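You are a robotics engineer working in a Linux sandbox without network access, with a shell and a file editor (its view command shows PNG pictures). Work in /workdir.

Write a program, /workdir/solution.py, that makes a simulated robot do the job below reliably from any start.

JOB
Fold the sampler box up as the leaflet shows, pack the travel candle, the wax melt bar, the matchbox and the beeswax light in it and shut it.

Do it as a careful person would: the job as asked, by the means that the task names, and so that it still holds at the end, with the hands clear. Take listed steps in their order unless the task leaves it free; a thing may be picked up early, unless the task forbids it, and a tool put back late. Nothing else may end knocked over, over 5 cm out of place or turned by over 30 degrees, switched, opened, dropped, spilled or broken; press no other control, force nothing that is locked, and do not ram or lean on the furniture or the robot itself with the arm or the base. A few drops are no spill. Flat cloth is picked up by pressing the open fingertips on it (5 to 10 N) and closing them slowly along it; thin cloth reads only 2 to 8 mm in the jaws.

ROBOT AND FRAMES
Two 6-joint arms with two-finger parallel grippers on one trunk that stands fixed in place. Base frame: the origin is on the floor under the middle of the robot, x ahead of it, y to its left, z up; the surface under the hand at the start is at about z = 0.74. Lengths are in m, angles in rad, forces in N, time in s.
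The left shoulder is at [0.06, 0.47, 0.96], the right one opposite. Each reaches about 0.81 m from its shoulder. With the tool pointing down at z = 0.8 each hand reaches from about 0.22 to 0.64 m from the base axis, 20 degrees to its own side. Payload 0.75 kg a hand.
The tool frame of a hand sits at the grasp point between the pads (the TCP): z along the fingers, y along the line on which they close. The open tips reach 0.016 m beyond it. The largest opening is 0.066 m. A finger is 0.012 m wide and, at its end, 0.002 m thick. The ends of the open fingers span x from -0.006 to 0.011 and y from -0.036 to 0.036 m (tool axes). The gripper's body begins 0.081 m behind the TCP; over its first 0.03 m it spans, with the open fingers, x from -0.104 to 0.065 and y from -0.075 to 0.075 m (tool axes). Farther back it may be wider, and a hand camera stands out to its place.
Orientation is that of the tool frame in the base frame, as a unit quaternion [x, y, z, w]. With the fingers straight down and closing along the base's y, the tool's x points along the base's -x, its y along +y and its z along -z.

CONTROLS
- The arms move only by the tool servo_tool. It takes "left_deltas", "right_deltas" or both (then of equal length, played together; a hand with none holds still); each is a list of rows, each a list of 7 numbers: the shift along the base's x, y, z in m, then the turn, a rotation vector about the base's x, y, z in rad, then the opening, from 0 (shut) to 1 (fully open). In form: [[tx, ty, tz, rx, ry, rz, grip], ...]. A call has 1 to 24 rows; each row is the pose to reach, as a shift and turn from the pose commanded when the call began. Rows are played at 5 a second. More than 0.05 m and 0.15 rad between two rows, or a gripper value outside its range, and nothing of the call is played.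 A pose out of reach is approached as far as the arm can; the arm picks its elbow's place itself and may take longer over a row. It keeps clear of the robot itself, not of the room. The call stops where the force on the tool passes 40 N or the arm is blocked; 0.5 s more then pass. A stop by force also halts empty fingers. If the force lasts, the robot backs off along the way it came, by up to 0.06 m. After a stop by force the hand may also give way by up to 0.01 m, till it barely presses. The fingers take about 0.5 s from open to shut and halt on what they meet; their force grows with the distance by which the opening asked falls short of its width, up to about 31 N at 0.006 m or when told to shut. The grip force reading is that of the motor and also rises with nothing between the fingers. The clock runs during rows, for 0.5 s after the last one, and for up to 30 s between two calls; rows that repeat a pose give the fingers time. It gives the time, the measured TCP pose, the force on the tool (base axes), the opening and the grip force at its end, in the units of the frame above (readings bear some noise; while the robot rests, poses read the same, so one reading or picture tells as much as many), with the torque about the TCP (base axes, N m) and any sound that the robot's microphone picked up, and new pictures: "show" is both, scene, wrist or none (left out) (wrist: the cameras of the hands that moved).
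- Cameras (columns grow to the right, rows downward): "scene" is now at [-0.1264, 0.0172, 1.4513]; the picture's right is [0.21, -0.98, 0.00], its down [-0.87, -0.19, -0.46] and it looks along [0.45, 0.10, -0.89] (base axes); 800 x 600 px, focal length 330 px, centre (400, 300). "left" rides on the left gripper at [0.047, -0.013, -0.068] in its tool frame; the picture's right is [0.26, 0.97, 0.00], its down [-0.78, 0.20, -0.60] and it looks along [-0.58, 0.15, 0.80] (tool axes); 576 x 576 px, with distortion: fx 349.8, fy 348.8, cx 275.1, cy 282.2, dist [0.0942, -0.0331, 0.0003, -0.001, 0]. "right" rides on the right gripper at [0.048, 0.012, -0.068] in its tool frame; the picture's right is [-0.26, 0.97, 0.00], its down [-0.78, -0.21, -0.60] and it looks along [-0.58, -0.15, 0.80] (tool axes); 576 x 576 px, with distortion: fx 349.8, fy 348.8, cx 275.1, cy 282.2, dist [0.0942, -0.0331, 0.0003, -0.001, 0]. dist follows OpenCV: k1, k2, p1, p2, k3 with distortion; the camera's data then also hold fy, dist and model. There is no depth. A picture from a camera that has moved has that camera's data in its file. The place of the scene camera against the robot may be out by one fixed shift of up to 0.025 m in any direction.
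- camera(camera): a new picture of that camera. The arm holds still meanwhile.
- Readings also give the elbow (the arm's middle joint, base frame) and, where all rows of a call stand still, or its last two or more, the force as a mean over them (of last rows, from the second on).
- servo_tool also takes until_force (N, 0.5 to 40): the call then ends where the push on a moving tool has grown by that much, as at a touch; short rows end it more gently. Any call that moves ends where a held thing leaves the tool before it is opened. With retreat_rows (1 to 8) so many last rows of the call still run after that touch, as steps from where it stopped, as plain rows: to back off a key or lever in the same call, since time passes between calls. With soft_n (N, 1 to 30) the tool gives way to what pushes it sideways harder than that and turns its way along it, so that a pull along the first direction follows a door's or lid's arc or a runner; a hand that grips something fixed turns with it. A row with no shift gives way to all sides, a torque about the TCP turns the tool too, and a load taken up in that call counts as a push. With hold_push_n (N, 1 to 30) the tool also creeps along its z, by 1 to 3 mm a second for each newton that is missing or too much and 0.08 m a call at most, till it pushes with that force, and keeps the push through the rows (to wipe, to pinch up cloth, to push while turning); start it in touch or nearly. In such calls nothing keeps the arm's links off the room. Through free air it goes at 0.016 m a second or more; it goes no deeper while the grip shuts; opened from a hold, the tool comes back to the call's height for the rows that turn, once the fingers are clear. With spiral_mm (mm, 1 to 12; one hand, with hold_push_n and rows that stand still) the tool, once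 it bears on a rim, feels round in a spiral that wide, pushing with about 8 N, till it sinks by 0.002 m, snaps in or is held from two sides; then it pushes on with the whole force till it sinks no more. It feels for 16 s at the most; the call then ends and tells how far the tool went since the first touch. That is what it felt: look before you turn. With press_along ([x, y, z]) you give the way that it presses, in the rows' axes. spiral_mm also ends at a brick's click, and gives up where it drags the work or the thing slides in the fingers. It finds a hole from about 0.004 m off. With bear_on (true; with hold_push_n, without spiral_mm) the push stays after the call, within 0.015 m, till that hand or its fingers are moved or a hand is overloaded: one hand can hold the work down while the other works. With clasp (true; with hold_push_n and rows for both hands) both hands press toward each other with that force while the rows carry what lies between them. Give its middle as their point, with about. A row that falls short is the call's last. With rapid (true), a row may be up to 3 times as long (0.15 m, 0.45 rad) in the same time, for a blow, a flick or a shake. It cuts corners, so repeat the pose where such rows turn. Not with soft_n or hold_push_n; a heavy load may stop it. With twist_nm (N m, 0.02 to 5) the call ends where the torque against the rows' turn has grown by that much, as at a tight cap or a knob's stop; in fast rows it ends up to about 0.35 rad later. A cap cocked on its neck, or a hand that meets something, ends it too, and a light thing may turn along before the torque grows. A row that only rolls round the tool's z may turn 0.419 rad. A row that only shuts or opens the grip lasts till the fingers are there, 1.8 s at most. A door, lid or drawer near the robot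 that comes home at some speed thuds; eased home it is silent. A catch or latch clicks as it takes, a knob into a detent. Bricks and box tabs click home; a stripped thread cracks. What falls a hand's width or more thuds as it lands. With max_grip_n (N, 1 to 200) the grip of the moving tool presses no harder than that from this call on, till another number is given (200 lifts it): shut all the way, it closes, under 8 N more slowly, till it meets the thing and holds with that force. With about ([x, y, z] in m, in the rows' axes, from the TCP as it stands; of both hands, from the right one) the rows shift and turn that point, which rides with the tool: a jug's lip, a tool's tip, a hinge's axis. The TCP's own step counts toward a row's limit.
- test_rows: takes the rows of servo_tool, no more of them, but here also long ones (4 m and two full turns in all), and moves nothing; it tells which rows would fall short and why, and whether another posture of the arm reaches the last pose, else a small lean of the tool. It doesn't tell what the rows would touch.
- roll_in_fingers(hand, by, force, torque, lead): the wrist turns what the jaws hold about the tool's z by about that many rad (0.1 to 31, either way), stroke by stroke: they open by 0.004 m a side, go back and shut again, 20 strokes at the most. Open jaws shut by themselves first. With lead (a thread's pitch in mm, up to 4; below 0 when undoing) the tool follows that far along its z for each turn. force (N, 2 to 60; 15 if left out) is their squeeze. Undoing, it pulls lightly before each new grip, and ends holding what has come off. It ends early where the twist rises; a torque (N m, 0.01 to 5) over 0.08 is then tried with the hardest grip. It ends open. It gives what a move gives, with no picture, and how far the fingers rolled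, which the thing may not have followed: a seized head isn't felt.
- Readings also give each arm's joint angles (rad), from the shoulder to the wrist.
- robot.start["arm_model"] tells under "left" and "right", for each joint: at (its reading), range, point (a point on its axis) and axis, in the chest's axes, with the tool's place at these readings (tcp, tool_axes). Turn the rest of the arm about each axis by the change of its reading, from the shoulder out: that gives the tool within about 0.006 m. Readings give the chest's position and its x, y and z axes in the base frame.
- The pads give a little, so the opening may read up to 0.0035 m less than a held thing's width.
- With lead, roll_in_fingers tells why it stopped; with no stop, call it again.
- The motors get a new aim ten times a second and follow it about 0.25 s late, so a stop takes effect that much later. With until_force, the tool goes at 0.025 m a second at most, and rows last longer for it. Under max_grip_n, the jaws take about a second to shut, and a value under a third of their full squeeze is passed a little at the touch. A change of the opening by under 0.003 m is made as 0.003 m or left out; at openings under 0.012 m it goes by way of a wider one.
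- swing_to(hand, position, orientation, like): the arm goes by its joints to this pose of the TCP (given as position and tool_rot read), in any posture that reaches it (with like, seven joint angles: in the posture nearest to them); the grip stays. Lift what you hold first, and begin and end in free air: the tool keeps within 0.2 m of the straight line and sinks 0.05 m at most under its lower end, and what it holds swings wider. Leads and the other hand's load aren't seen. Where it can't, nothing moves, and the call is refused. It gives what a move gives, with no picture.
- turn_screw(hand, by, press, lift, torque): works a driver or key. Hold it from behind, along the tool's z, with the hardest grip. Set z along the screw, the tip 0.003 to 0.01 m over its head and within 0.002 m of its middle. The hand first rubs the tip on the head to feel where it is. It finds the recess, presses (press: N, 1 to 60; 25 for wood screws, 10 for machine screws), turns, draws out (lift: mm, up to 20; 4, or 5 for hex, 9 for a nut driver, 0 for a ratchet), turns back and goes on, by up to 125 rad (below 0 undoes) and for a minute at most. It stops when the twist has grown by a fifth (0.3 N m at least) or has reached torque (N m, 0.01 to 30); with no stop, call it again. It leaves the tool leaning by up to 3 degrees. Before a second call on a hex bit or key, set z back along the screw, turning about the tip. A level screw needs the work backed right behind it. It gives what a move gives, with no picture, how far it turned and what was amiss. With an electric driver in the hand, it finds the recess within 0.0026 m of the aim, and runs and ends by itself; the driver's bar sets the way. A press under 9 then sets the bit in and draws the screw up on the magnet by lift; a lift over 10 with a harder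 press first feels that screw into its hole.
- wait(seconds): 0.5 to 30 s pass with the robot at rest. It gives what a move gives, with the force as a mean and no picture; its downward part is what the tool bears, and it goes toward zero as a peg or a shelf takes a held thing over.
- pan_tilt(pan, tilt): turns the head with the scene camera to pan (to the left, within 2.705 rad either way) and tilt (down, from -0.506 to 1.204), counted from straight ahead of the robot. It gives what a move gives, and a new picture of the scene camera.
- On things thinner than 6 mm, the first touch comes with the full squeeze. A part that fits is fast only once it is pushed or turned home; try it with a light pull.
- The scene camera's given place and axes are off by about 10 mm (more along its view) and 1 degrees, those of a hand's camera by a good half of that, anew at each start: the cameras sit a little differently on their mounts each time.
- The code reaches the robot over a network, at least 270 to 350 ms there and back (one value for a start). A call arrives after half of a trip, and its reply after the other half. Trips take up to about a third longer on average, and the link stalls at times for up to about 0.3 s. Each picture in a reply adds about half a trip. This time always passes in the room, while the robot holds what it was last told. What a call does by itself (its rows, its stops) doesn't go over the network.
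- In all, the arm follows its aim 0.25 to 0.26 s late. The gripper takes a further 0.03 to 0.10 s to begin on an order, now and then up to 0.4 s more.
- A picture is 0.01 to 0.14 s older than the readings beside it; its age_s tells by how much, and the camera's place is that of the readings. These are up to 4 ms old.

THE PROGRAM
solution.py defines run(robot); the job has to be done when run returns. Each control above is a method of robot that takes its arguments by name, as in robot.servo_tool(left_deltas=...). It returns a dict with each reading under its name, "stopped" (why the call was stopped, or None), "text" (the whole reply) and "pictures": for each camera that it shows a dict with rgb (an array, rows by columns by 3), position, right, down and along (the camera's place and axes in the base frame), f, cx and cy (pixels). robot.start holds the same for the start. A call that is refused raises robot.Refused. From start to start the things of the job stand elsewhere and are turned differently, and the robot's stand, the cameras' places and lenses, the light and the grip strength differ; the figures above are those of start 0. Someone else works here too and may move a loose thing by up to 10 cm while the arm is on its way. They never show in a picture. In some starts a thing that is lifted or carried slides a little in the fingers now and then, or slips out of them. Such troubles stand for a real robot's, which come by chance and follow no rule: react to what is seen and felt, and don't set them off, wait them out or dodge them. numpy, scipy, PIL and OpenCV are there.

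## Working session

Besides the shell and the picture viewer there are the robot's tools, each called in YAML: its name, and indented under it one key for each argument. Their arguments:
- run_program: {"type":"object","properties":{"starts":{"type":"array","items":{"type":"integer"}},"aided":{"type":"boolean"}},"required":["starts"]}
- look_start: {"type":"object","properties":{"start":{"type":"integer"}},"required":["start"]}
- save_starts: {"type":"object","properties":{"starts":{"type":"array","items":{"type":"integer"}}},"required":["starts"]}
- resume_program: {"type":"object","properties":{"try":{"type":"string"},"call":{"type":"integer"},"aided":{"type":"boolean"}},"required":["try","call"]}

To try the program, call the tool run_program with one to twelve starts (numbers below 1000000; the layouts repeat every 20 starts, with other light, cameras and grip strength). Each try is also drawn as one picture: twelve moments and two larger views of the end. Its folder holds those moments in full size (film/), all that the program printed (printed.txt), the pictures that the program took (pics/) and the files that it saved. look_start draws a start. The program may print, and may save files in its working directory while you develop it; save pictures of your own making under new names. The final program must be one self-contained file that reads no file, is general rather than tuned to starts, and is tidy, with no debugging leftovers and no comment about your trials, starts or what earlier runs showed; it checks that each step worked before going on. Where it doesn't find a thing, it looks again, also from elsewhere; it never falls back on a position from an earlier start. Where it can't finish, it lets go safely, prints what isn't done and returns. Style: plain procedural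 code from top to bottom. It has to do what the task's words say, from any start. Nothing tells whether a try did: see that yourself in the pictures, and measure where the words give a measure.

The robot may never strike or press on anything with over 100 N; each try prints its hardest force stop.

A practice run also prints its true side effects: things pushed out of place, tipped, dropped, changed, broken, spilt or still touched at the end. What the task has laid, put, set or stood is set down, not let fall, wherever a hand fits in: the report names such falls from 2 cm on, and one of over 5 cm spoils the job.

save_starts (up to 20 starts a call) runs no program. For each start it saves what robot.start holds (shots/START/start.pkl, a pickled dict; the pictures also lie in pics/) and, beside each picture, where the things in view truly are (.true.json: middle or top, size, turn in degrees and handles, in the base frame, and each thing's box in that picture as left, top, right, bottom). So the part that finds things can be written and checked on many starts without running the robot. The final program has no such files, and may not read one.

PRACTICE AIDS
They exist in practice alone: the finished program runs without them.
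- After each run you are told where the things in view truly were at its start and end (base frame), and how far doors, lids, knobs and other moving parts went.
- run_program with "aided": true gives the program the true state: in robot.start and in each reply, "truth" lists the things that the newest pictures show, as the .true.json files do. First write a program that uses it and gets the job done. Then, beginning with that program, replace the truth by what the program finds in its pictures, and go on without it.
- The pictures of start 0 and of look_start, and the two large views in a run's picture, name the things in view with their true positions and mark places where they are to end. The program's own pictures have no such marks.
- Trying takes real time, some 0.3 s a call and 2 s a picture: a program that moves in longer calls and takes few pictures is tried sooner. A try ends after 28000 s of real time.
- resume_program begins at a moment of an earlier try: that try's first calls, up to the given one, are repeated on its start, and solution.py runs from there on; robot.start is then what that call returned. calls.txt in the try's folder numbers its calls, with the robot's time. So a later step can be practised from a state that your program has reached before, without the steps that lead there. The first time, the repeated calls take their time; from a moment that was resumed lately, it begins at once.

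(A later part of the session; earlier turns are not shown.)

```bash
cd /workdir/dev; sed -n 1,460p main.py
```

```text
import re
from itertools import product

import numpy as np
import cv2
from scipy.optimize import least_squares
from scipy.spatial.transform import Rotation

HANDS = ("left", "right")
TABLE = 0.74
OPENING = 0.0659
DOWN = np.diag([-1.0, 1.0, -1.0])
UP = np.array([0.0, 0.0, 1.0])
JOINTS = [0, 1, 3, 4, 5, 6]
STIFFNESS = np.array([80.0, 220.0, 220.0, 15.0, 80.0, 12.0])
S = {}


class Failed(Exception):
    """A step could not be done."""


# ---------------------------------------------------------------- geometry

def unit(v):
    v = np.asarray(v, float)
    return v / np.linalg.norm(v, axis=-1, keepdims=True)


def mm(*values):
    return np.array(values) / 1000


def rot(vector):
    return cv2.Rodrigues(np.asarray(vector, float))[0]


def rotvec(R):
    return Rotation.from_matrix(R).as_rotvec()


def turn(axis, degrees):
    return rot(unit(axis) * np.radians(degrees))


def wrap(angle, period=2 * np.pi):
    return (angle + period / 2) % period - period / 2


def bearing(way):
    return np.arctan2(way[1], way[0])


def tool(along, x_hint):
    """Tool orientation with the fingers pointing along a direction."""
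    z = unit(along)
    x = unit(np.asarray(x_hint, float) - z * (z @ x_hint))
    return np.c_[x, np.cross(z, x), z]


# ---------------------------------------------------------------- arms

def shoulder(hand):
    return S["arm"][hand]["point"][0]


def forward(hand, q):
    """Tool position and axes, joint points and joint axes for six joint angles."""
    m = S["arm"][hand]
    R, t, points, axes = np.eye(3), np.zeros(3), [], []
    for point, axis, angle in zip(m["point"], m["axis"], q - m["at"]):
        points.append(R @ point + t)
        axes.append(R @ axis)
        step = rot(axis * angle)
        t = t + R @ (point - step @ point)
        R = R @ step
    return R @ m["tcp"] + t, R @ m["axes"], np.array(points), np.array(axes)


def inverse(hand, q, p, R):
    """Joint angles near q for a tool pose, and how far they fall short."""
    low, high = S["arm"][hand]["range"].T
    for _ in range(40):
        p1, R1, points, axes = forward(hand, q)
        error = np.r_[p - p1, 0.2 * cv2.Rodrigues(R @ R1.T)[0].ravel()]
        if np.linalg.norm(error) < 5e-5:
            break
        jac = np.vstack([np.cross(axes, p1 - points).T, 0.2 * axes.T])
        step = jac.T @ np.linalg.solve(jac @ jac.T + 1e-5 * np.eye(6), error)
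        q = np.clip(q + step * min(1.0, 0.25 / (np.abs(step).max() + 1e-12)), low, high)
    return q, np.linalg.norm(error)


def joint_lead(hand, q, side):
    """How far each joint's command has to lead it against friction and sag."""
    p, _, points, axes = forward(hand, q)
    lever = 0.4 * (points[1] + points[2]) + 0.35 * (points[2] + points[4]) + 0.45 * (points[4] + p) - 2.4 * points[1]
    load = 9.81 * axes[1] @ np.cross(UP, lever)
    lead = side * np.array([0.003, 0.0085 + 0.0016 * abs(load), 0.009, 0.0032, 0.0055, 0.0033])
    lead[1] -= 0.0034 * load
    return lead


def joints(hand):
    """Measured joint angles, refined by the finer pose reading."""
    q = np.array(S["reply"][hand + "_joint angles"])[JOINTS]
    R = Rotation.from_quat(S["reply"][hand + "_tool_rot"]).as_matrix()
    return inverse(hand, q, np.array(S["reply"][hand + "_position"]), R)[0]


def true_pose(hand, q):
    """The tool's pose for some joint readings, set right by what the hand's camera has shown."""
    p, R = forward(hand, q + S["offset"][hand])[:2]
    return p + S["shift"][hand], S["twist"][hand] @ R


def pose(hand):
    """Where the tool is."""
    return true_pose(hand, joints(hand))


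def goal(hand):
    """Where the tool was last sent."""
    return true_pose(hand, S["goal"][hand])


def solve(hand, q, p, R):
    q, short = inverse(hand, q + S["offset"][hand], p - S["shift"][hand], S["twist"][hand].T @ R)
    return q - S["offset"][hand], short


def pushing(hand, where, force, torque=np.zeros(3)):
    """Where to send the tool so that, held up at a pose, its fingertips push with a force and a torque."""
    q = solve(hand, S["goal"][hand], *where[:2])[0]
    p, R, points, axes = forward(hand, q)
    return true_pose(hand, q + (np.cross(axes, p + 0.016 * R[:, 2] - points) @ force + axes @ torque) / STIFFNESS) + where[2:]


def call(name, **arguments):
    S["reply"] = {**S["reply"], **getattr(S["robot"], name)(**arguments)}
    S["clicks"] += S["reply"]["text"].count("click")
    return S["reply"]


def begin(robot):
    start = robot.start
    S.update(robot=robot, reply=start, clicks=0, arm={}, offset={}, shift={}, twist={}, goal={}, command={}, side={}, grip={},
             mount={}, given={}, holding={}, load=None, locked=False, table={}, scene=np.zeros(6), items={}, angles={}, box=np.zeros(3))
    chest = np.array(start["chest position"])
    for hand in HANDS:
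        m = start["arm_model"][hand]
        S["arm"][hand] = dict(point=np.array(m["point"])[JOINTS] + chest, axis=unit(np.array(m["axis"])[JOINTS]),
                              at=np.array(m["at"])[JOINTS], range=np.array(m["range"])[JOINTS] + [0.04, -0.04],
                              tcp=np.array(m["tcp"]) + chest, axes=Rotation.from_matrix(np.array(m["tool_axes"]).T).as_matrix())
        S["offset"][hand], S["shift"][hand], S["twist"][hand] = np.zeros(6), np.zeros(3), np.eye(3)
        S["grip"][hand] = min(1.0, start[hand + "_width"] / OPENING)
        anchor(hand, np.zeros(6))
        picture, (p, R) = start["pictures"][hand], pose(hand)
        S["given"][hand] = ((picture["position"] - p) @ R, R.T @ camera_axes(picture))


def camera_axes(picture):
    return Rotation.from_matrix(np.c_[picture["right"], picture["down"], picture["along"]]).as_matrix()


def anchor(hand, side):
    """Take the measured posture as the one that the present command stands for."""
    S["side"][hand] = side
    S["goal"][hand] = q = joints(hand)
    S["command"][hand] = q + joint_lead(hand, q, side)


def between(a, b, step=0.03):
    """Poses on the straight way from a to b, without a."""
    shift, vector = b[0] - a[0], rotvec(b[1] @ a[1].T)
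    n = int(max(np.linalg.norm(shift) / step, np.linalg.norm(vector) / min(0.12, 8 * step))) + 1
    return [(a[0] + shift * k / n, rot(vector * k / n) @ a[1]) for k in range(1, n + 1)]


def plan(hand, path):
    """Joint commands for a path, each joint led by its friction in the way that it is about to go."""
    q = held = S["goal"][hand]
    side, grip, steps = S["side"][hand], S["grip"][hand], []
    for point in path:
        target, short = solve(hand, q, point[0], point[1])
        if short > 0.002:
            raise Failed(f"the {hand} hand cannot reach {np.round(point[0], 3)}")
        moving = ((np.abs(target - held) > 0.0012) | ((target - held) * side > 0)) & (hand not in S["holding"])
        side, held = np.where(moving, np.sign(target - held), side), np.where(moving, target, held)
        if not steps:
            steps.append((q + joint_lead(hand, q, side), q, side, grip))
        q, grip = target, point[2] if len(point) > 2 else grip
        steps.append((q + joint_lead(hand, q, side), q, side, grip))
    return steps


def bridge(last, aims):
    """Rows, short enough for the controls, that lead from one set of joint commands to the next."""
    n = 1
    for hand, aim in aims.items():
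        (p0, R0), (p1, R1) = forward(hand, last[hand][0])[:2], forward(hand, aim[0])[:2]
        n = max(n, 1 + int(max(np.linalg.norm(p1 - p0) / 0.046, np.linalg.norm(rotvec(R1 @ R0.T)) / 0.138,
                               np.abs(aim[0] - last[hand][0]).max() / 0.25)))
    return [{hand: (*[a + (b - a) * k for a, b in zip(last[hand][:2], aim)], *aim[2:]) for hand, aim in aims.items()}
            for k in np.arange(1, n + 1) / n]


def schedule(paths):
    """Rows in which the hands pass the points of their paths together."""
    plans = {hand: plan(hand, path) for hand, path in paths.items()}
    last, rows = {hand: (S["command"][hand], S["goal"][hand]) for hand in plans}, []
    for index in range(max(len(steps) for steps in plans.values())):
        aims = {hand: steps[min(index, len(steps) - 1)] for hand, steps in plans.items()}
        rows, last = rows + bridge(last, aims), aims
    return rows


def drive(paths, touch=False, **options):
    """Play a path for one hand or both; with touch the arms may be left pressing on something.

    Card that slides from between the fingers does not end a path with touch; any other stop is a failure."""
    rows = schedule(paths)
    while rows:
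        part, arguments = rows[:24], dict(options)
        for hand in paths:
            p0, R0 = forward(hand, S["command"][hand])[:2]
            deltas = arguments[hand + "_deltas"] = []
            for row in part:
                S["command"][hand], S["goal"][hand], S["side"][hand], S["grip"][hand] = row[hand]
                p, R = forward(hand, S["command"][hand])[:2]
                deltas.append([float(v) for v in (*(p - p0), *rotvec(R @ R0.T), S["grip"][hand])])
        stopped = call("servo_tool", **arguments)["stopped"]
        if not stopped:
            rows = rows[24:]
            continue
        for hand in HANDS:
            anchor(hand, np.zeros(6))
        row = re.search(r"row (\d+).*held thing", stopped)
        if not (touch and row):
            raise Failed(f"the move was stopped: {stopped}")
        rows = rows[min(int(row[1]), len(part)) - 1:]
        rows = bridge({hand: (S["command"][hand], S["goal"][hand]) for hand in paths}, rows[0]) + rows[1:]
    if not touch:
        for hand in paths:
            anchor(hand, S["side"][hand])


def settle(hand, where, within=0.001):
    """Move through free air and correct what the arm missed."""
    for _ in range(4):
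        drive({hand: between(goal(hand), where)})
        if np.linalg.norm(pose(hand)[0] - where[0]) < within:
            break


def shut_fingers(hand, force):
    drive({hand: [goal(hand) + (0,)] * 5}, touch=True, max_grip_n=force)


# ---------------------------------------------------------------- cameras

def project(view, points):
    """Pixels of points, for a view with its position p and axes R."""
    local = (np.asarray(points, float) - view["p"]) @ view["R"]
    depth = np.maximum(local[..., 2], 1e-3)
    x, y = local[..., 0] / depth, local[..., 1] / depth
    k1, k2, p1, p2, k3 = view["dist"]
    r2 = np.minimum(x * x + y * y, 1.8)
    gain = 1 + r2 * (k1 + r2 * (k2 + r2 * k3))
    x, y = x * gain + 2 * p1 * x * y + p2 * (r2 + 2 * x * x), y * gain + p1 * (r2 + 2 * y * y) + 2 * p2 * x * y
    return np.stack([x, y], -1) * view["focal"] + view["centre"]


def make_view(picture):
    rgb = cv2.GaussianBlur(picture["rgb"].astype(np.float32), (0, 0), 0.7)
    return dict(rgb=picture["rgb"], light=np.log(rgb.mean(2) + 12), grey=rgb.mean(2),
                p=np.array(picture["position"], float), R=camera_axes(picture),
                focal=np.array([picture["f"], picture.get("fy", picture["f"])]), centre=np.array([picture["cx"], picture["cy"]]),
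                dist=np.array(picture.get("dist", np.zeros(5)), float))


def sample(image, pixels, outside=0.0):
    if not pixels.size:
        return np.zeros(pixels.shape[:-1])
    grid = pixels.reshape(-1, *pixels.shape[-2:]).astype(np.float32)
    return cv2.remap(image, grid, None, cv2.INTER_LINEAR, borderValue=outside).reshape(pixels.shape[:-1])


def normals(view, points, along, outward):
    """Pixels of edge points and the edges' outward normals in the picture."""
    pixels = project(view, points)
    tangent = project(view, points + 5e-4 * along) - pixels
    normal = unit(np.c_[tangent[:, 1], -tangent[:, 0]] + 1e-9)
    away = project(view, points + 5e-4 * outward) - pixels
    return pixels, normal * np.where((normal * away).sum(1) < 0, -1.0, 1.0)[:, None]


def peak(score, offsets, reach):
    """Offset and height of each row's best peak, nearer ones preferred."""
    rows = np.arange(len(score))
    best = np.clip((score * np.exp(-(offsets / (1.3 * reach)) ** 2)).argmax(1), 2, len(offsets) - 3)
    height = score[rows, best]
    weight = np.stack([np.maximum(score[rows, best + k] - 0.5 * height, 0) for k in range(-2, 3)], 1) + 1e-9
    return offsets[best] + 0.5 * (weight @ np.arange(-2, 3)) / weight.sum(1), height


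def finger_outline(width):
    """Points, directions and outward hints along the silhouette of both fingertips, in tool axes."""
    rows = []
    for sign in (1, -1):
        y = width * 500
        for a, b, n in (([7.9, y + 2.1, 16], [13.2, y + 11.95, -9], 14), ([7.9, y, 16], [-2, y, 16], 7),
                        ([-2, y, 16], [-10.3, y + 2.1, -9], 14)):
            a, b = np.array(a) * [1, sign, 1], np.array(b) * [1, sign, 1]
            for point in np.linspace(a, b, n + 2)[1:-1]:
                rows.append(np.r_[point / 1000, unit(b - a), unit(point - [3, sign * (y + 3), 4])])
    rows = np.array(rows)
    return rows[:, :3], rows[:, 3:6], rows[:, 6:]


def fit_mount(view, width):
    """The camera's place on the hand, from the fingertips in its picture (view in tool axes)."""
    points, along, outward = finger_outline(width)

    def moved(x):
        return dict(view, p=view["p"] + x[3:], R=rot(x[:3]) @ view["R"])

    def contrast(pixels, normal, gap):
        inner, outer = sample(view["light"], pixels - gap * normal), sample(view["light"], pixels + gap * normal)
        return np.clip(outer - inner, -0.2, 0.6) * (inner < np.log(110))

    grid = np.stack(np.meshgrid(*[np.arange(-0.018, 0.0181, 0.0012)] * 3), -1).reshape(-1, 3)
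    pixels, normal = normals(view, points, along, outward)
    votes = contrast(project(view, points[None, ::2] - grid[:, None]), normal[::2], 4).sum(1)
    x = np.r_[0, 0, 0, grid[votes.argmax()]]
    for reach in (6, 4, 3, 2):
        pixels, normal = normals(moved(x), points, along, outward)
        offsets = np.arange(-reach - 1, reach + 1.1, 0.5)
        line = pixels[:, None] + normal[:, None] * offsets[:, None]
        offset, height = peak(sample(view["grey"], line + normal[:, None]) - sample(view["grey"], line - normal[:, None]), offsets, reach)
        found, good = pixels + normal * offset[:, None], height > 8
        result = least_squares(lambda x: np.r_[((project(moved(x), points) - found) * normal).sum(1)[good], x[:3] / 0.015],
                               x, loss="soft_l1", f_scale=0.5, x_scale=0.01)
        x = result.x
    agree = (np.abs(result.fun[:-3]) < 0.7).sum() / len(points)
    return (moved(x)["p"], moved(x)["R"]), agree


def block(near, far):
    """Points along the edges of a block between two rectangles, each given as x from, x to, y from, y to and z in mm."""
    ends = [[(x0, y0, z), (x1, y0, z), (x1, y1, z), (x0, y1, z)] for x0, x1, y0, y1, z in (near, far)]
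    return np.linspace(*np.array(ends) / 1000, 10).reshape(-1, 3)


FINGER = [block((-2, 7.9, 0, 2.1, 16), (-26, 22, 5, 28, -50)), block((-24, 24, 4, 25, -44), (-30, 30, 4, 25, -56)),
          block((-30, 30, 4, 25, -56), (-22, 22, 3, 24, -81))]
PALM = [block((-26, 26, -76, 76, -81), (-26, 26, -76, 76, -108)), block((-48, 28, -28, 28, -92), (-48, 28, -28, 28, -200)),
        block((26, 65, -24, 24, -76), (26, 65, -24, 24, -102)), block((-130, -48, -22, 22, -100), (-130, -48, -22, 22, -148))]


def arm_parts(hand, fingers_only=False):
    """Convex pieces that cover an arm, as points in the base frame."""
    q, half = joints(hand), S["reply"][hand + "_width"] / 2
    p, R = true_pose(hand, q)
    parts = [(points + [0, half, 0]) * [1, s, 1] for points in FINGER for s in (1, -1)]
    if S["load"] and S["load"]["hand"] == hand:
        long, wide = 1000 * ITEMS[S["load"]["name"]]["radius"], 500 * S["load"]["width"]
        parts.append(block((-long, long, -wide, wide, -2), (-long, long, -wide, wide, 21)))
    parts = [p + points @ R.T for points in parts + ([] if fingers_only else PALM)]
    shoulder, elbow, wrist = forward(hand, q)[2][[1, 2, 4]]
    cube = block((-40, 40, -40, 40, -40), (-40, 40, -40, 40, 40))
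    return parts + ([] if fingers_only else [np.vstack([cube + a, cube + b]) for a, b in ((shoulder, elbow), (elbow, wrist))])


def flatten(view, image, centre, half, step):
    """A picture as seen from above on the table's plane: rows go along x and columns along y."""
    ticks = np.arange(-half, half + 1) * step
    points = np.stack(np.meshgrid(centre[0] + ticks, centre[1] + ticks, [TABLE], indexing="ij"), -1)[:, :, 0]
    ahead = (points - view["p"]) @ view["R"][:, 2] > 0.6 * np.linalg.norm(points - view["p"], axis=-1)
    pixels = np.where(ahead[..., None], project(view, points), -9).astype(np.float32)
    return cv2.remap(image.astype(np.float32), pixels, None, cv2.INTER_LINEAR)


def mark_arms(view, camera):
    """Note where the robot covers the picture."""
    mask = np.zeros(view["grey"].shape, np.uint8)
    for hand in HANDS:
        for points in arm_parts(hand, hand == camera):
            depth = (points - view["p"]) @ view["R"][:, 2]
            if (depth > 0.006).sum() > 2:
                outline = cv2.convexHull(np.clip(project(view, points[depth > 0.006]), -9000, 9000).astype(np.int32))
                cv2.fillConvexPoly(mask, outline, 1)
                margin = 4 if hand == camera else 3 + 0.008 * view["focal"][0] / max(depth.mean(), 0.08)
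                cv2.polylines(mask, [outline], True, 1, int(2 * margin))
    view["arm"] = mask.astype(np.float32)


def add_tones(view, camera):
    """Note how much redder and bluer than the table each pixel is, and how much brighter than its surroundings."""
    level = np.log(cv2.GaussianBlur(view["rgb"].astype(np.float32), (0, 0), 0.9) + 8)
    red, blue, bright = level[..., 0] - level[..., 1], level[..., 2] - level[..., 1], level.mean(2)
    usable = (view["arm"] < 0.5) & (view["grey"] > 45)
    if camera not in S["table"]:
        flat = flatten(view, np.dstack([red, blue, usable]), (0.46, 0), 120, 0.004)[75:165]
        flat = flat[flat[..., 2] > 0.99]
        warmth = flat[:, 0] - flat[:, 1]
        S["table"][camera] = np.median(flat[warmth < np.percentile(warmth, 10) + 0.1, :2], 0)
    small = cv2.resize(np.dstack([bright * usable, usable]), None, fx=0.125, fy=0.125, interpolation=cv2.INTER_AREA)
    small = cv2.GaussianBlur(small, (0, 0), 0.005 * view["focal"][0] / (view["p"][2] - TABLE))
    around = cv2.resize(small[..., 0] / (small[..., 1] + 1e-4), bright.shape[::-1])
    view.update(red=red - S["table"][camera][0], blue=blue - S["table"][camera][1], bright=bright - around)
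    view["warm"] = view["red"] - view["blue"]


def likeness(view, name):
    """From 1 where a pixel has the colour of a thing to -1 where it has not, and 0 where the picture cannot tell."""
    red, blue, bright = view["red"], view["blue"], view["bright"]
    margin = {
        "box": np.minimum(red - blue - 0.25, -blue - 0.6 * red - 0.03) / 0.08,
        "table": np.minimum(0.075 - np.hypot(red, blue), 0.4 * (0.25 - np.abs(bright + 0.05))) / 0.02,
        "wax melt bar": np.minimum(red - 0.07, blue - 0.14) / 0.06,
        "matchbox": np.minimum(red + 0.5 * np.minimum(blue, 0) - 0.3, 0.12 - blue) / 0.08,
        "travel candle": np.minimum(bright - 0.15, 2 * (0.28 - np.abs(red - blue))) / 0.08,
        "beeswax light": (-blue - 0.43 - np.maximum(0, -0.3 * bright)) / 0.06,
    }[name]
    return np.clip(margin, -1, 1) * (view["arm"] < 0.5) * (view["grey"] > 28)


def corrected(view, x):
    """A view turned about its tool and shifted."""
    pivot, R = view.get("tcp", view["p"]), rot(x[:3])
    return dict(view, p=pivot + x[3:6] + R @ (view["p"] - pivot), R=R @ view["R"])


def hand_view(hand):
    """A picture of a hand's camera, placed by the calibrated mount and pose."""
    view = make_view(call("camera", camera=hand)["pictures"][hand])
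    given_p, given_R = S["given"][hand]
    if hand not in S["mount"]:
        mount, agree = fit_mount(dict(view, p=given_p, R=given_R), S["reply"][hand + "_width"])
        if agree < 0.8:
            raise Failed(f"the {hand} camera does not show the fingertips clearly")
        S["mount"][hand] = mount
    R = view["R"] @ given_R.T
    p, R = true_pose(hand, inverse(hand, joints(hand), view["p"] - R @ given_p, R)[0])
    view.update(p=p + R @ S["mount"][hand][0], R=R @ S["mount"][hand][1], tcp=p)
    mark_arms(view, hand)
    add_tones(view, hand)
    return view


def scene_view():
    view = corrected(make_view(call("camera", camera="scene")["pictures"]["scene"]), S["scene"])
    mark_arms(view, "scene")
    add_tones(view, "scene")
    return view


# ---------------------------------------------------------------- the box
```

```bash
cd /workdir/dev; sed -n 460,860p main.py
```

```text
# The box frame lies on the table under the middle of the bottom: y points to the lid, z up.
CARD = 0.0028
SIDE_X, WALL_Y, EAR_Y, WALL_TOP, LID_Y, FLAP_Y, WING_X = 0.0864, 0.0815, 0.0782, 0.1308, 0.1306, 0.2835, 0.0821
SIDE_HEIGHT, WALL_WIDTH = 0.0496, 0.0068


def make_panels():
    """Each panel's parent, hinge point, hinge axis and outline in the flat blank (parents first)."""
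    def mirrored(half):
        return half + [(-x, y) for x, y in half[::-1]]

    panels = {
        "bottom": (None, (0, 0), (1, 0), mirrored([(86.4, -81.5), (86.4, 81.5)])),
        "front": ("bottom", (0, -81.5), (-1, 0), mirrored([(88.2, -130.8), (88.2, -85.5), (86.4, -81.5)])),
        "top": ("front", (0, -130.8), (-1, 0), mirrored([(86, -137.6), (88.2, -130.8)])),
        "inner": ("top", (0, -137.6), (-1, 0), mirrored([(30.1, -185.8), (32.1, -188.8), (63.3, -188.8), (65.3, -185.8),
                                                       (81.2, -185.8), (84.2, -137.6)])),
        "back": ("bottom", (0, 81.5), (1, 0), mirrored([(86.7, 81.5), (86.7, 130.6)])),
        "lid": ("back", (0, 130.6), (1, 0), mirrored([(82.1, 130.6), (82.1, 283.5)])),
        "flap": ("lid", (0, 283.5), (1, 0), mirrored([(77.8, 283.5), (65.7, 324.9)])),
    }
    for s in (1, -1):
        for name, parent, point, axis, outline in (
                ("side", "bottom", (86.4, 0), (0, -s), [(86.4, -78.2), (136, -78.2), (136, 78.2), (86.4, 78.2)]),
                ("front ear", ("side", s), (0, -78.2), (-1, 0), [(90.1, -139.4), (123.9, -139.4), (134.1, -119.4), (134.1, -78.2), (90.1, -78.2)]),
                ("back ear", ("side", s), (0, 78.2), (1, 0), [(90.1, 78.2), (134.1, 78.2), (134.1, 114.6), (124, 134.5), (90.1, 134.5)]),
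                ("wing", "lid", (82.1, 0), (0, -s), [(82.1, 136), (90, 138.2), (96, 141.9), (106.8, 152.7), (115.8, 166.9), (123.3, 182.2),
                                                     (123.3, 261.3), (82.1, 277.8)])):
            panels[name, s] = (parent, (s * point[0], point[1]), axis, [(s * x, y) for x, y in outline][::s])
    return {name: dict(parent=parent, point=np.r_[np.array(point) / 1000, CARD / 2], axis=np.r_[axis, 0.0], outline=np.array(outline) / 1000)
            for name, (parent, point, axis, outline) in panels.items()}


PANELS = make_panels()
NAMES = list(PANELS)
EARS = list(product(("front ear", "back ear"), (1, -1)))
LOCKED = {"front": 89.4, "top": 84.0, "inner": 95.5, ("side", 1): 89.0, ("side", -1): 89.0, ("front ear", 1): 89.6, ("front ear", -1): 89.6}


def make_edges():
    """Points along all panel edges: panel, the panel whose hinge the edge is (or -1), place, direction."""
    slots = [np.array([(s * 29.3, -78.2), (s * 29.3, -73.6), (s * 66.1, -73.6), (s * 66.1, -78.2)][::s]) / 1000 for s in (1, -1)]
    rows = []
    for index, name in enumerate(NAMES):
        hinges = [k for k, other in enumerate(NAMES) if k and (other == name or PANELS[other]["parent"] == name)]
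        for outline in [PANELS[name]["outline"]] + (slots if name == "bottom" else []):
            for a, b in zip(outline, np.roll(outline, -1, 0)):
                n = max(1, int(np.linalg.norm(b - a) / 0.003))
                for k in range(n):
                    point = a + (b - a) * (k + 0.5) / n
                    on = [h for h in hinges if abs(np.cross(PANELS[NAMES[h]]["axis"], np.r_[point, 0] - PANELS[NAMES[h]]["point"])[2]) < 2e-4]
                    rows.append((index, on[0] if on else -1, *point, CARD / 2, *unit(b - a), 0))
    rows = np.array(rows)
    return rows[:, 0].astype(int), rows[:, 1].astype(int), rows[:, 2:5], rows[:, 5:8]


EDGES = make_edges()


def box_frame():
    x, y, yaw = S["box"]
    return np.array([x, y, TABLE]), rot([0, 0, yaw])


def fold(angles):
    """Rotation and shift of every panel from the flat blank into the base frame."""
    origin, axes = box_frame()
    frames = {None: (axes, origin)}
    for name, panel in PANELS.items():
        R, t = frames[panel["parent"]]
        step = rot(panel["axis"] * np.radians(angles.get(name, 0.0)))
        frames[name] = (R @ step, t + R @ (panel["point"] - step @ panel["point"]))
    return np.array([frames[name][0] for name in NAMES]), np.array([frames[name][1] for name in NAMES])


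def hidden(eye, points, own, frames):
    """Which points lie behind another panel."""
    covered = np.zeros(len(points), bool)
    for index, name in enumerate(NAMES):
        a, b = (eye - frames[1][index]) @ frames[0][index], (points - frames[1][index]) @ frames[0][index]
        face = CARD if a[2] > CARD / 2 else 0.0
        k = (face - a[2]) / (b[:, 2] - a[2] + 1e-12)
        hit = a[:2] + k[:, None] * (b[:, :2] - a[:2])
        outline = cv2.convexHull(PANELS[name]["outline"].astype(np.float32))[:, 0]
        sides = unit(np.roll(outline, -1, 0) - outline)
        depth = (sides[:, 0] * (hit[:, 1:] - outline[:, 1]) - sides[:, 1] * (hit[:, :1] - outline[:, 0])).min(1)
        covered |= (own != index) & (k > 0) & (np.abs(b[:, 2] - face) > 0.001) & (k < 1) & (depth > -0.001)
    return covered


def visible_edges(view, angles, panels=None):
    """The edges that a view should show. The fluted cut faces, which run along y in the blank, count as dark lines."""
    panel, hinge, flat, along = [part if panels is None else part[np.isin(EDGES[0], panels)] for part in EDGES]
    frames = fold(angles)
    outward = np.cross(along, UP)
    sight = np.einsum("nij,ni->nj", frames[0][panel], view["p"] - frames[1][panel]) - flat
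    distance, face = np.linalg.norm(sight, axis=1), np.sign(sight[:, 2])
    bend = np.where(hinge < 0, 0.0, np.array([angles.get(name, 0.0) for name in NAMES])[hinge])
    width = (hinge < 0) * (sight * outward).sum(1) / distance ** 2 * CARD * view["focal"][0]
    cut, fluted, broad = width > 0.8, np.abs(along[:, 1]) > 0.6, np.abs(sight[:, 2]) > 0.1 * distance
    line = cut & fluted & (width > 2.5)
    inset = np.where(face > 0, np.tan(np.radians(np.clip(bend, 0, 110)) / 2), 0)
    depth = np.where(line, 0, np.where(cut & ~fluted, -face, face))
    flat = flat + (UP * depth[:, None] - outward * inset[:, None]) * CARD / 2
    outward = np.where(cut[:, None], -face[:, None] * UP, outward)
    points, along, outward = [np.einsum("nij,nj->ni", frames[0][panel], part) for part in (flat, along, outward)]
    points = points + frames[1][panel]
    pixels, normal = normals(view, points, along, outward)
    keep = ((hinge < 0) | (bend > 25)) & (broad | cut) & np.all((pixels > 4) & (pixels < np.array(view["grey"].shape[::-1]) - 5), 1)
    keep &= ((points - view["p"]) @ view["R"][:, 2] > 0.02) & (sample(view["arm"], pixels, 1.0) < 0.5)
    keep[keep] = ~hidden(view["p"], points[keep], panel[keep], frames)
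    edges = dict(panel=panel, flat=flat, pixel=pixels, normal=normal, crease=hinge >= 0, dark=cut & fluted, line=line * width)
    return {key: value[keep] for key, value in edges.items()}


def edge_score(view, edges, offsets):
    """How much the picture looks like each edge, at some offsets across it."""
    normal, width = edges["normal"][:, None], edges["line"][:, None, None]
    pixels = edges["pixel"][:, None] + normal * offsets[:, None]
    step = sample(view["light"], pixels - normal, 4.5) - sample(view["light"], pixels + normal, 4.5)
    warm = sample(view["warm"], pixels - 2 * normal)
    score = np.where(edges["dark"][:, None], step, np.abs(step)) + 1.35 * np.maximum(warm - sample(view["warm"], pixels + 2 * normal), 0)
    run = normal[..., ::-1] * [1, -1] * width
    middle, *sides = [np.mean([sample(view["light"], pixels + across * normal + k * run, 4.5) for k in (-0.6, -0.3, 0, 0.3, 0.6)], 0)
                      for across in (0, 0.5 * width + 1, -0.5 * width - 1)]
    ridge = 0.7 * np.minimum(*sides) + 0.3 * np.maximum(*sides) - middle
    score = np.where(width[..., 0] > 0, ridge * (sample(view["warm"], pixels) > 0.12), score * (warm > 0.18))
    return score * (sample(view["arm"], pixels + normal, 1.0) < 0.5)


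# How far a view may be out before and after its camera is set right: turns about x, y and z, then shifts along them.
LOOSE, TIGHT = (0.06, 0.06, 0.08, 0.025, 0.025, 0.012), (0.01, 0.01, 0.04, 0.01, 0.01, 0.004)


def fit_box(view, known, free, start, slack, reaches, panels=None):
    """Fit the view's pose and some hinge angles (free gives how far each may be out) to the card's edges.

    Returns the view's correction (turn about the tool, shift), the angles, each panel's edge points (found, expected) and a merit."""
    prior = np.r_[slack, list(free.values())]
    floor = np.r_[[-np.inf] * 6, [-known.get(name, 0.0) - 60 * (name in EARS) for name in free]]

    def unpack(x):
        return corrected(view, x), {**known, **{name: known.get(name, 0.0) + change for name, change in zip(free, x[6:])}}

    x = np.maximum(np.r_[start[:6], np.zeros(len(free))], floor)
    for reach in reaches:
        edges = visible_edges(*unpack(x), panels)
        panel, normal = edges["panel"], edges["normal"]
        if len(panel) < 12:
            return x, dict(known), np.zeros((len(NAMES), 2)), -np.inf
        offsets = np.arange(-reach - 1, reach + 1.1, 0.5)
        offset, height = peak(edge_score(view, edges, offsets), offsets, reach)
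        found = edges["pixel"] + normal * offset[:, None]
        weight = np.clip((height - 0.05) / 0.15, 0, 1) * np.where(edges["crease"], 0.4, 1.0)

        def misfit(x):
            moved, angles = unpack(x)
            R, t = fold(angles)
            return ((project(moved, np.einsum("nij,nj->ni", R[panel], edges["flat"]) + t[panel]) - found) * normal).sum(1)

        error = misfit(x)
        slopes = np.stack([(misfit(x + d) - error) / 0.01 for d in np.diag(prior) * 0.01], 1)
        for _ in range(4):
            w, jac = weight / (1 + (error / (0.3 * reach)) ** 2) / (0.6 * reach) ** 2, slopes.copy()
            for _ in range(4):
                step = np.linalg.solve(jac.T @ (jac * w[:, None]) + np.eye(len(x)), jac.T @ (w * error) + x / prior)
                jac[:, (x <= floor + 0.2) & (x - prior * step < floor)] = 0
            x = np.maximum(x - prior * step, floor)
            error = misfit(x)
    hit = (weight > 0) & (np.abs(error) < 1.2 + 0.15 * edges["line"])
    counts = np.stack([np.bincount(panel, use * np.where(edges["crease"], 0.3, 1.0), len(NAMES)) for use in (hit, hit | ~edges["crease"])], 1)
    return x, unpack(x)[1], counts, counts.sum(0) @ [1.5, -0.5] - 0.25 * ((x / prior)[6:] ** 2).sum()


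def family(names):
    """Indices of these panels and of all that hang on them."""
    found = []
    for index, name in enumerate(NAMES):
        if name in names or (index and NAMES.index(PANELS[name]["parent"]) in found):
            found.append(index)
    return found


def prism(outline, bottom, top):
    return np.array([(*point, z) for point in outline for z in (bottom, top)])


def panel_corners(angles):
    return [prism(PANELS[name]["outline"], 0, CARD) @ R.T + t for name, R, t in zip(NAMES, *fold(angles))]


def agreement(view, card, angles, panels):
    """How well some panels explain the picture: their edges, and the card's colour in their silhouette."""
    edges = visible_edges(view, angles, panels)
    found = np.clip((edge_score(view, edges, np.arange(-2.0, 2.1)).max(1, initial=0) - 0.05) / 0.15, 0, 1)
    covered = np.zeros(card.shape, np.uint8)
    for corners in panel_corners(angles):
        if ((corners - view["p"]) @ view["R"][:, 2]).min() > 0.02:
            cv2.fillConvexPoly(covered, cv2.convexHull(np.round(4 * project(view, corners) - 6).astype(np.int32)), 1, shift=4)
    return ((found - 0.3) * np.where(edges["crease"], 0.4, 1.0)).sum() + 0.15 * card[covered > 0].sum()


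def scan_angles(view, angles, unknown):
    """The angles of some hinges, each within a range, that explain the picture best."""
    card = cv2.resize(likeness(view, "box").astype(np.float32), None, fx=0.25, fy=0.25, interpolation=cv2.INTER_AREA)
    angles = dict(angles)
    chains = [[name for name in unknown if NAMES.index(name) in family([root])] for root in unknown]
    for chain in [chain for chain in chains if not any(set(chain) < set(other) for other in chains)]:
        def vote(trial):
            return agreement(view, card, {**angles, **dict(zip(chain, trial))}, family(chain))

        step = (2.0, 5.0, 9.0)[len(chain) - 1]
        trials = sorted(product(*[np.arange(unknown[name][0], unknown[name][1] + 0.1, step) for name in chain]), key=vote)[-4:]
        while step > 2:
            step /= 2
            trials = [max(trial + step * np.array(list(product((-1, 0, 1), repeat=len(chain)))), key=vote) for trial in trials]
        angles.update(zip(chain, max(trials, key=vote)))
    return angles


def share_found(counts):
    return counts[:, 0].sum() / max(counts[:, 1].sum(), 30)


def merit(fit):
    return fit[3]


def best_fit(view, angles, loose, first, panels=None):
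    """The best of several fits that begin at different places."""
    if first:
        return fit_box(view, angles, {}, np.zeros(6), LOOSE, (40, 30, 30, 22, 22, 15, 10, 6, 4, 3, 2))
    fits = {}
    for dx, dy in product((0, -0.01, 0.01), repeat=2):
        x = fit_box(view, angles, {}, np.r_[0, 0, 0, dx, dy, 0], TIGHT, (24, 16, 10, 6), panels)[0]
        if all(np.linalg.norm(x[3:] - other) > 0.001 for other in fits):
            fits[tuple(x[3:])] = fit = fit_box(view, angles, loose, x, TIGHT, (8, 5, 3, 2), panels)
            if share_found(fit[2]) > 0.96:
                break
    return max(fits.values(), key=merit)


def read_box(hand, view, unknown=None, first=False):
    """Correct the box's place and angles and the hand's pose from a view; tells whether it shows them well enough.

    Unknown gives the range to search for hinges that may stand anywhere; the others that have been bent are roughly known."""
    unknown = unknown or {}
    bent = [name for name, angle in S["angles"].items() if abs(angle) > 3 and not (S["locked"] and name in LOCKED)]
    loose = {name: 8.0 if name in unknown else 1.5 for name in NAMES if name in unknown or name in bent}
    fits = [best_fit(view, S["angles"], loose, first)]
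    if unknown and share_found(fits[0][2]) < 0.96:
        x, angles = best_fit(view, S["angles"], loose, first, np.setdiff1d(range(len(NAMES)), family(unknown)))[:2]
        for guess in (corrected(view, x), view):
            fits.append(best_fit(view, scan_angles(guess, angles, unknown), loose, first))
            if share_found(max(fits, key=merit)[2]) > 0.88:
                break
    x, angles, counts, _ = max(fits, key=merit)
    if share_found(counts) < (0.8 if first else 0.6) or any(counts[family([name]), 0].sum() < 8 for name in unknown):
        return False
    twist, move_by = x[:3] * [1, 1, 0], x[3:6] * UP
    S["box"] = np.r_[view["tcp"][:2] + rot(-x[2] * UP)[:2, :2] @ (S["box"][:2] - view["tcp"][:2] - x[3:5]), S["box"][2] - x[2]]
    S["angles"], S["shift"][hand], S["twist"][hand] = angles, S["shift"][hand] + move_by, rot(twist) @ S["twist"][hand]
    return True


# ---------------------------------------------------------------- finding things

def ring(corners, radius):
    angles = 2 * np.pi * (np.arange(corners) + 0.5) / corners
    return radius * np.c_[np.cos(angles), np.sin(angles)]


# Shape is the part that shows the colour; grips are the ways to close the fingers, as turn from its x axis and width.
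ITEMS = {
    "wax melt bar": dict(shape=prism(ring(4, 2 ** 0.5) * [0.0375, 0.021], 0, 0.019), radius=0.043, period=180, grips=[(90, 0.042)]),
    "matchbox": dict(shape=prism(ring(4, 2 ** 0.5) * [0.0265, 0.018], 0, 0.017), radius=0.032, period=180, grips=[(90, 0.036), (0, 0.053)]),
    "travel candle": dict(shape=prism(ring(16, 0.0235), 0.021, 0.021), radius=0.027, period=1, grips=[(a, 0.054) for a in range(0, 180, 15)]),
    "beeswax light": dict(shape=prism(ring(6, 0.023), 0, 0.018), radius=0.023, period=60, grips=[(a, 0.040) for a in (0, 60, 120)]),
}


def shadow(view, parts, place):
    """Where convex parts, standing at a place (x, y, turn), hide the table's plane from a camera."""
    outlines = []
    for part in parts:
        points = part @ rot(place[2] * UP).T + [*place[:2], TABLE] - view["p"]
        outlines.append((view["p"] + points * ((TABLE - view["p"][2]) / np.minimum(points[:, 2:], -0.02)))[:, :2])
    return outlines


def paint(outlines, centre, half, step):
    image = np.zeros((2 * half + 1,) * 2, np.uint8)
    for outline in outlines:
        corners = np.round(16 * ((outline - centre[:2]) / step + half)).astype(np.int32)[:, ::-1]
        cv2.fillConvexPoly(image, cv2.convexHull(np.ascontiguousarray(corners)), 1, shift=4)
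    return image


def locate(view, name, parts, guess, reach, turns, step):
    """The place near a guess at which a shape matches a colour best, and how well (1 at most)."""
    size = int(max(np.abs(outline - guess[:2]).max() for a in turns for outline in shadow(view, parts, guess + a * UP)) / step) + 7
    margin = int(reach / step)
    flat, best = flatten(view, likeness(view, name), guess, size + margin, step), (-1.0, guess)
    for angle in turns:
        inside = paint(shadow(view, parts, guess + angle * UP), guess, size, step)
        border = cv2.dilate(inside, np.ones((3, 3)), iterations=5) - inside
        votes = cv2.matchTemplate(flat, (0.6 * inside / inside.sum() - 0.4 * border / border.sum()).astype(np.float32), cv2.TM_CCORR)
        at = np.unravel_index(votes.argmax(), votes.shape)
        best = max(best, (votes[at], guess + np.r_[(np.array(at) - margin) * step, angle]), key=lambda entry: entry[0])
    return best[1], best[0]


def find_item(view, name, guess, reach):
    """An item's place and turn in a picture, or None."""
    item = ITEMS[name]
    place = locate(view, name, [item["shape"]], guess, reach, np.radians(np.arange(0, item["period"], 30)), 0.003)[0]
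    for turns in (np.arange(0, item["period"], 12), np.arange(-9, 10, 3) if item["period"] > 1 else [0]):
        place, score = locate(view, name, [item["shape"]], place, 0.012, np.radians(turns), 0.0012)
    return place if score > 0.5 else None


def box_parts():
    """The panels as they are folded, in the box frame."""
    origin, axes = box_frame()
    return [(corners - origin) @ axes for corners in panel_corners(S["angles"])]


def find_box(view, guess, reach, turn_by):
    """The box's place and turn in a picture, and how well it matches."""
    parts = box_parts()
    place = locate(view, "box", parts, guess, reach, np.radians(np.arange(-turn_by, turn_by + 1, 4)), 0.006)[0]
    return locate(view, "box", parts, place, 0.02, np.radians(np.arange(-3, 3.1, 1)), 0.0025)


def look(hand, unknown=None, first=False):
    """Read the box with a hand's camera, searching the picture where it is not as expected; tells whether it was seen."""
    view, before = hand_view(hand), S["box"]
    if read_box(hand, view, unknown, first):
        return True
    S["box"] = find_box(view, before, 0.12, 16)[0]
    if read_box(hand, view, unknown, first):
        return True
    S["box"] = before
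    return False


def calibrate(sights):
    """Find the joints' offsets and the blank's place from tool poses (box frame) that the cameras showed at some joint readings."""
    def misfit(x):
        S["box"], S["offset"] = x[:3], dict(zip(HANDS, x[3:].reshape(2, 6)))
        origin, axes = box_frame()
        errors = [S["offset"][hand] / (0.03, 0.015, 0.025, 0.06, 0.04, 0.03) for hand in HANDS]
        errors += [(true_pose(hand, arm["at"])[0] - arm["tcp"]) / 0.005 for hand, arm in S["arm"].items()]
        for hand, q, p, R in sights:
            p1, R1 = true_pose(hand, q)
            errors += [rotvec(R1 @ (axes @ R).T) / 0.007, (p1 - origin - axes @ p) / 0.0015]
        return np.concatenate(errors)

    S["shift"], S["twist"] = dict.fromkeys(HANDS, np.zeros(3)), dict.fromkeys(HANDS, np.eye(3))
    misfit(least_squares(misfit, np.r_[S["box"], np.zeros(12)], loss="soft_l1", f_scale=1.5, x_scale=0.01).x)


# Maps of the table have square cells about a point ahead of the robot.
MAP_CENTRE, MAP_HALF, MAP_STEP = np.array([0.5, 0.0]), 170, 0.004


def on_map(layer, points):
    cells = np.clip(np.round((np.asarray(points)[..., :2] - MAP_CENTRE) / MAP_STEP).astype(int) + MAP_HALF, 0, 2 * MAP_HALF)
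    return layer[cells[..., 0], cells[..., 1]]


def footprint(parts, places):
    """A map of what convex parts cover at some places."""
    return paint([(part @ rot(place[2] * UP).T)[:, :2] + place[:2] for place in places for part in parts], MAP_CENTRE, MAP_HALF, MAP_STEP)


def clearance(blocked):
    """A map of the distance to the nearest blocked cell."""
    return MAP_STEP * cv2.distanceTransform((blocked == 0).astype(np.uint8), cv2.DIST_L2, 5)


def map_room(view):
    """A map of the distance to the table's edges and to everything on it that has no part in the job."""
    ours = footprint(box_parts(), [S["box"]])
    for name, place in S["items"].items():
        ours |= footprint([ring(12, ITEMS[name]["radius"] + 0.012) @ np.eye(2, 3)], [place])
    bare = (flatten(view, likeness(view, "table"), MAP_CENTRE, MAP_HALF, MAP_STEP) > 0).astype(np.uint8)
    bare = cv2.morphologyEx(bare | cv2.dilate(ours, np.ones((5, 5))), cv2.MORPH_CLOSE, np.ones((3, 3)))
    return clearance(1 - bare)


# ---------------------------------------------------------------- moves in the box frame

X, Y = np.array([1.0, 0.0, 0.0]), np.array([0.0, 1.0, 0.0])


def slant(toward_x, toward_y, camera_side):
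    """Tool orientation with the fingers pointing down, leaning by so many degrees toward x and y."""
    return tool([np.tan(np.radians(toward_x)), np.tan(np.radians(toward_y)), -1], camera_side)
```

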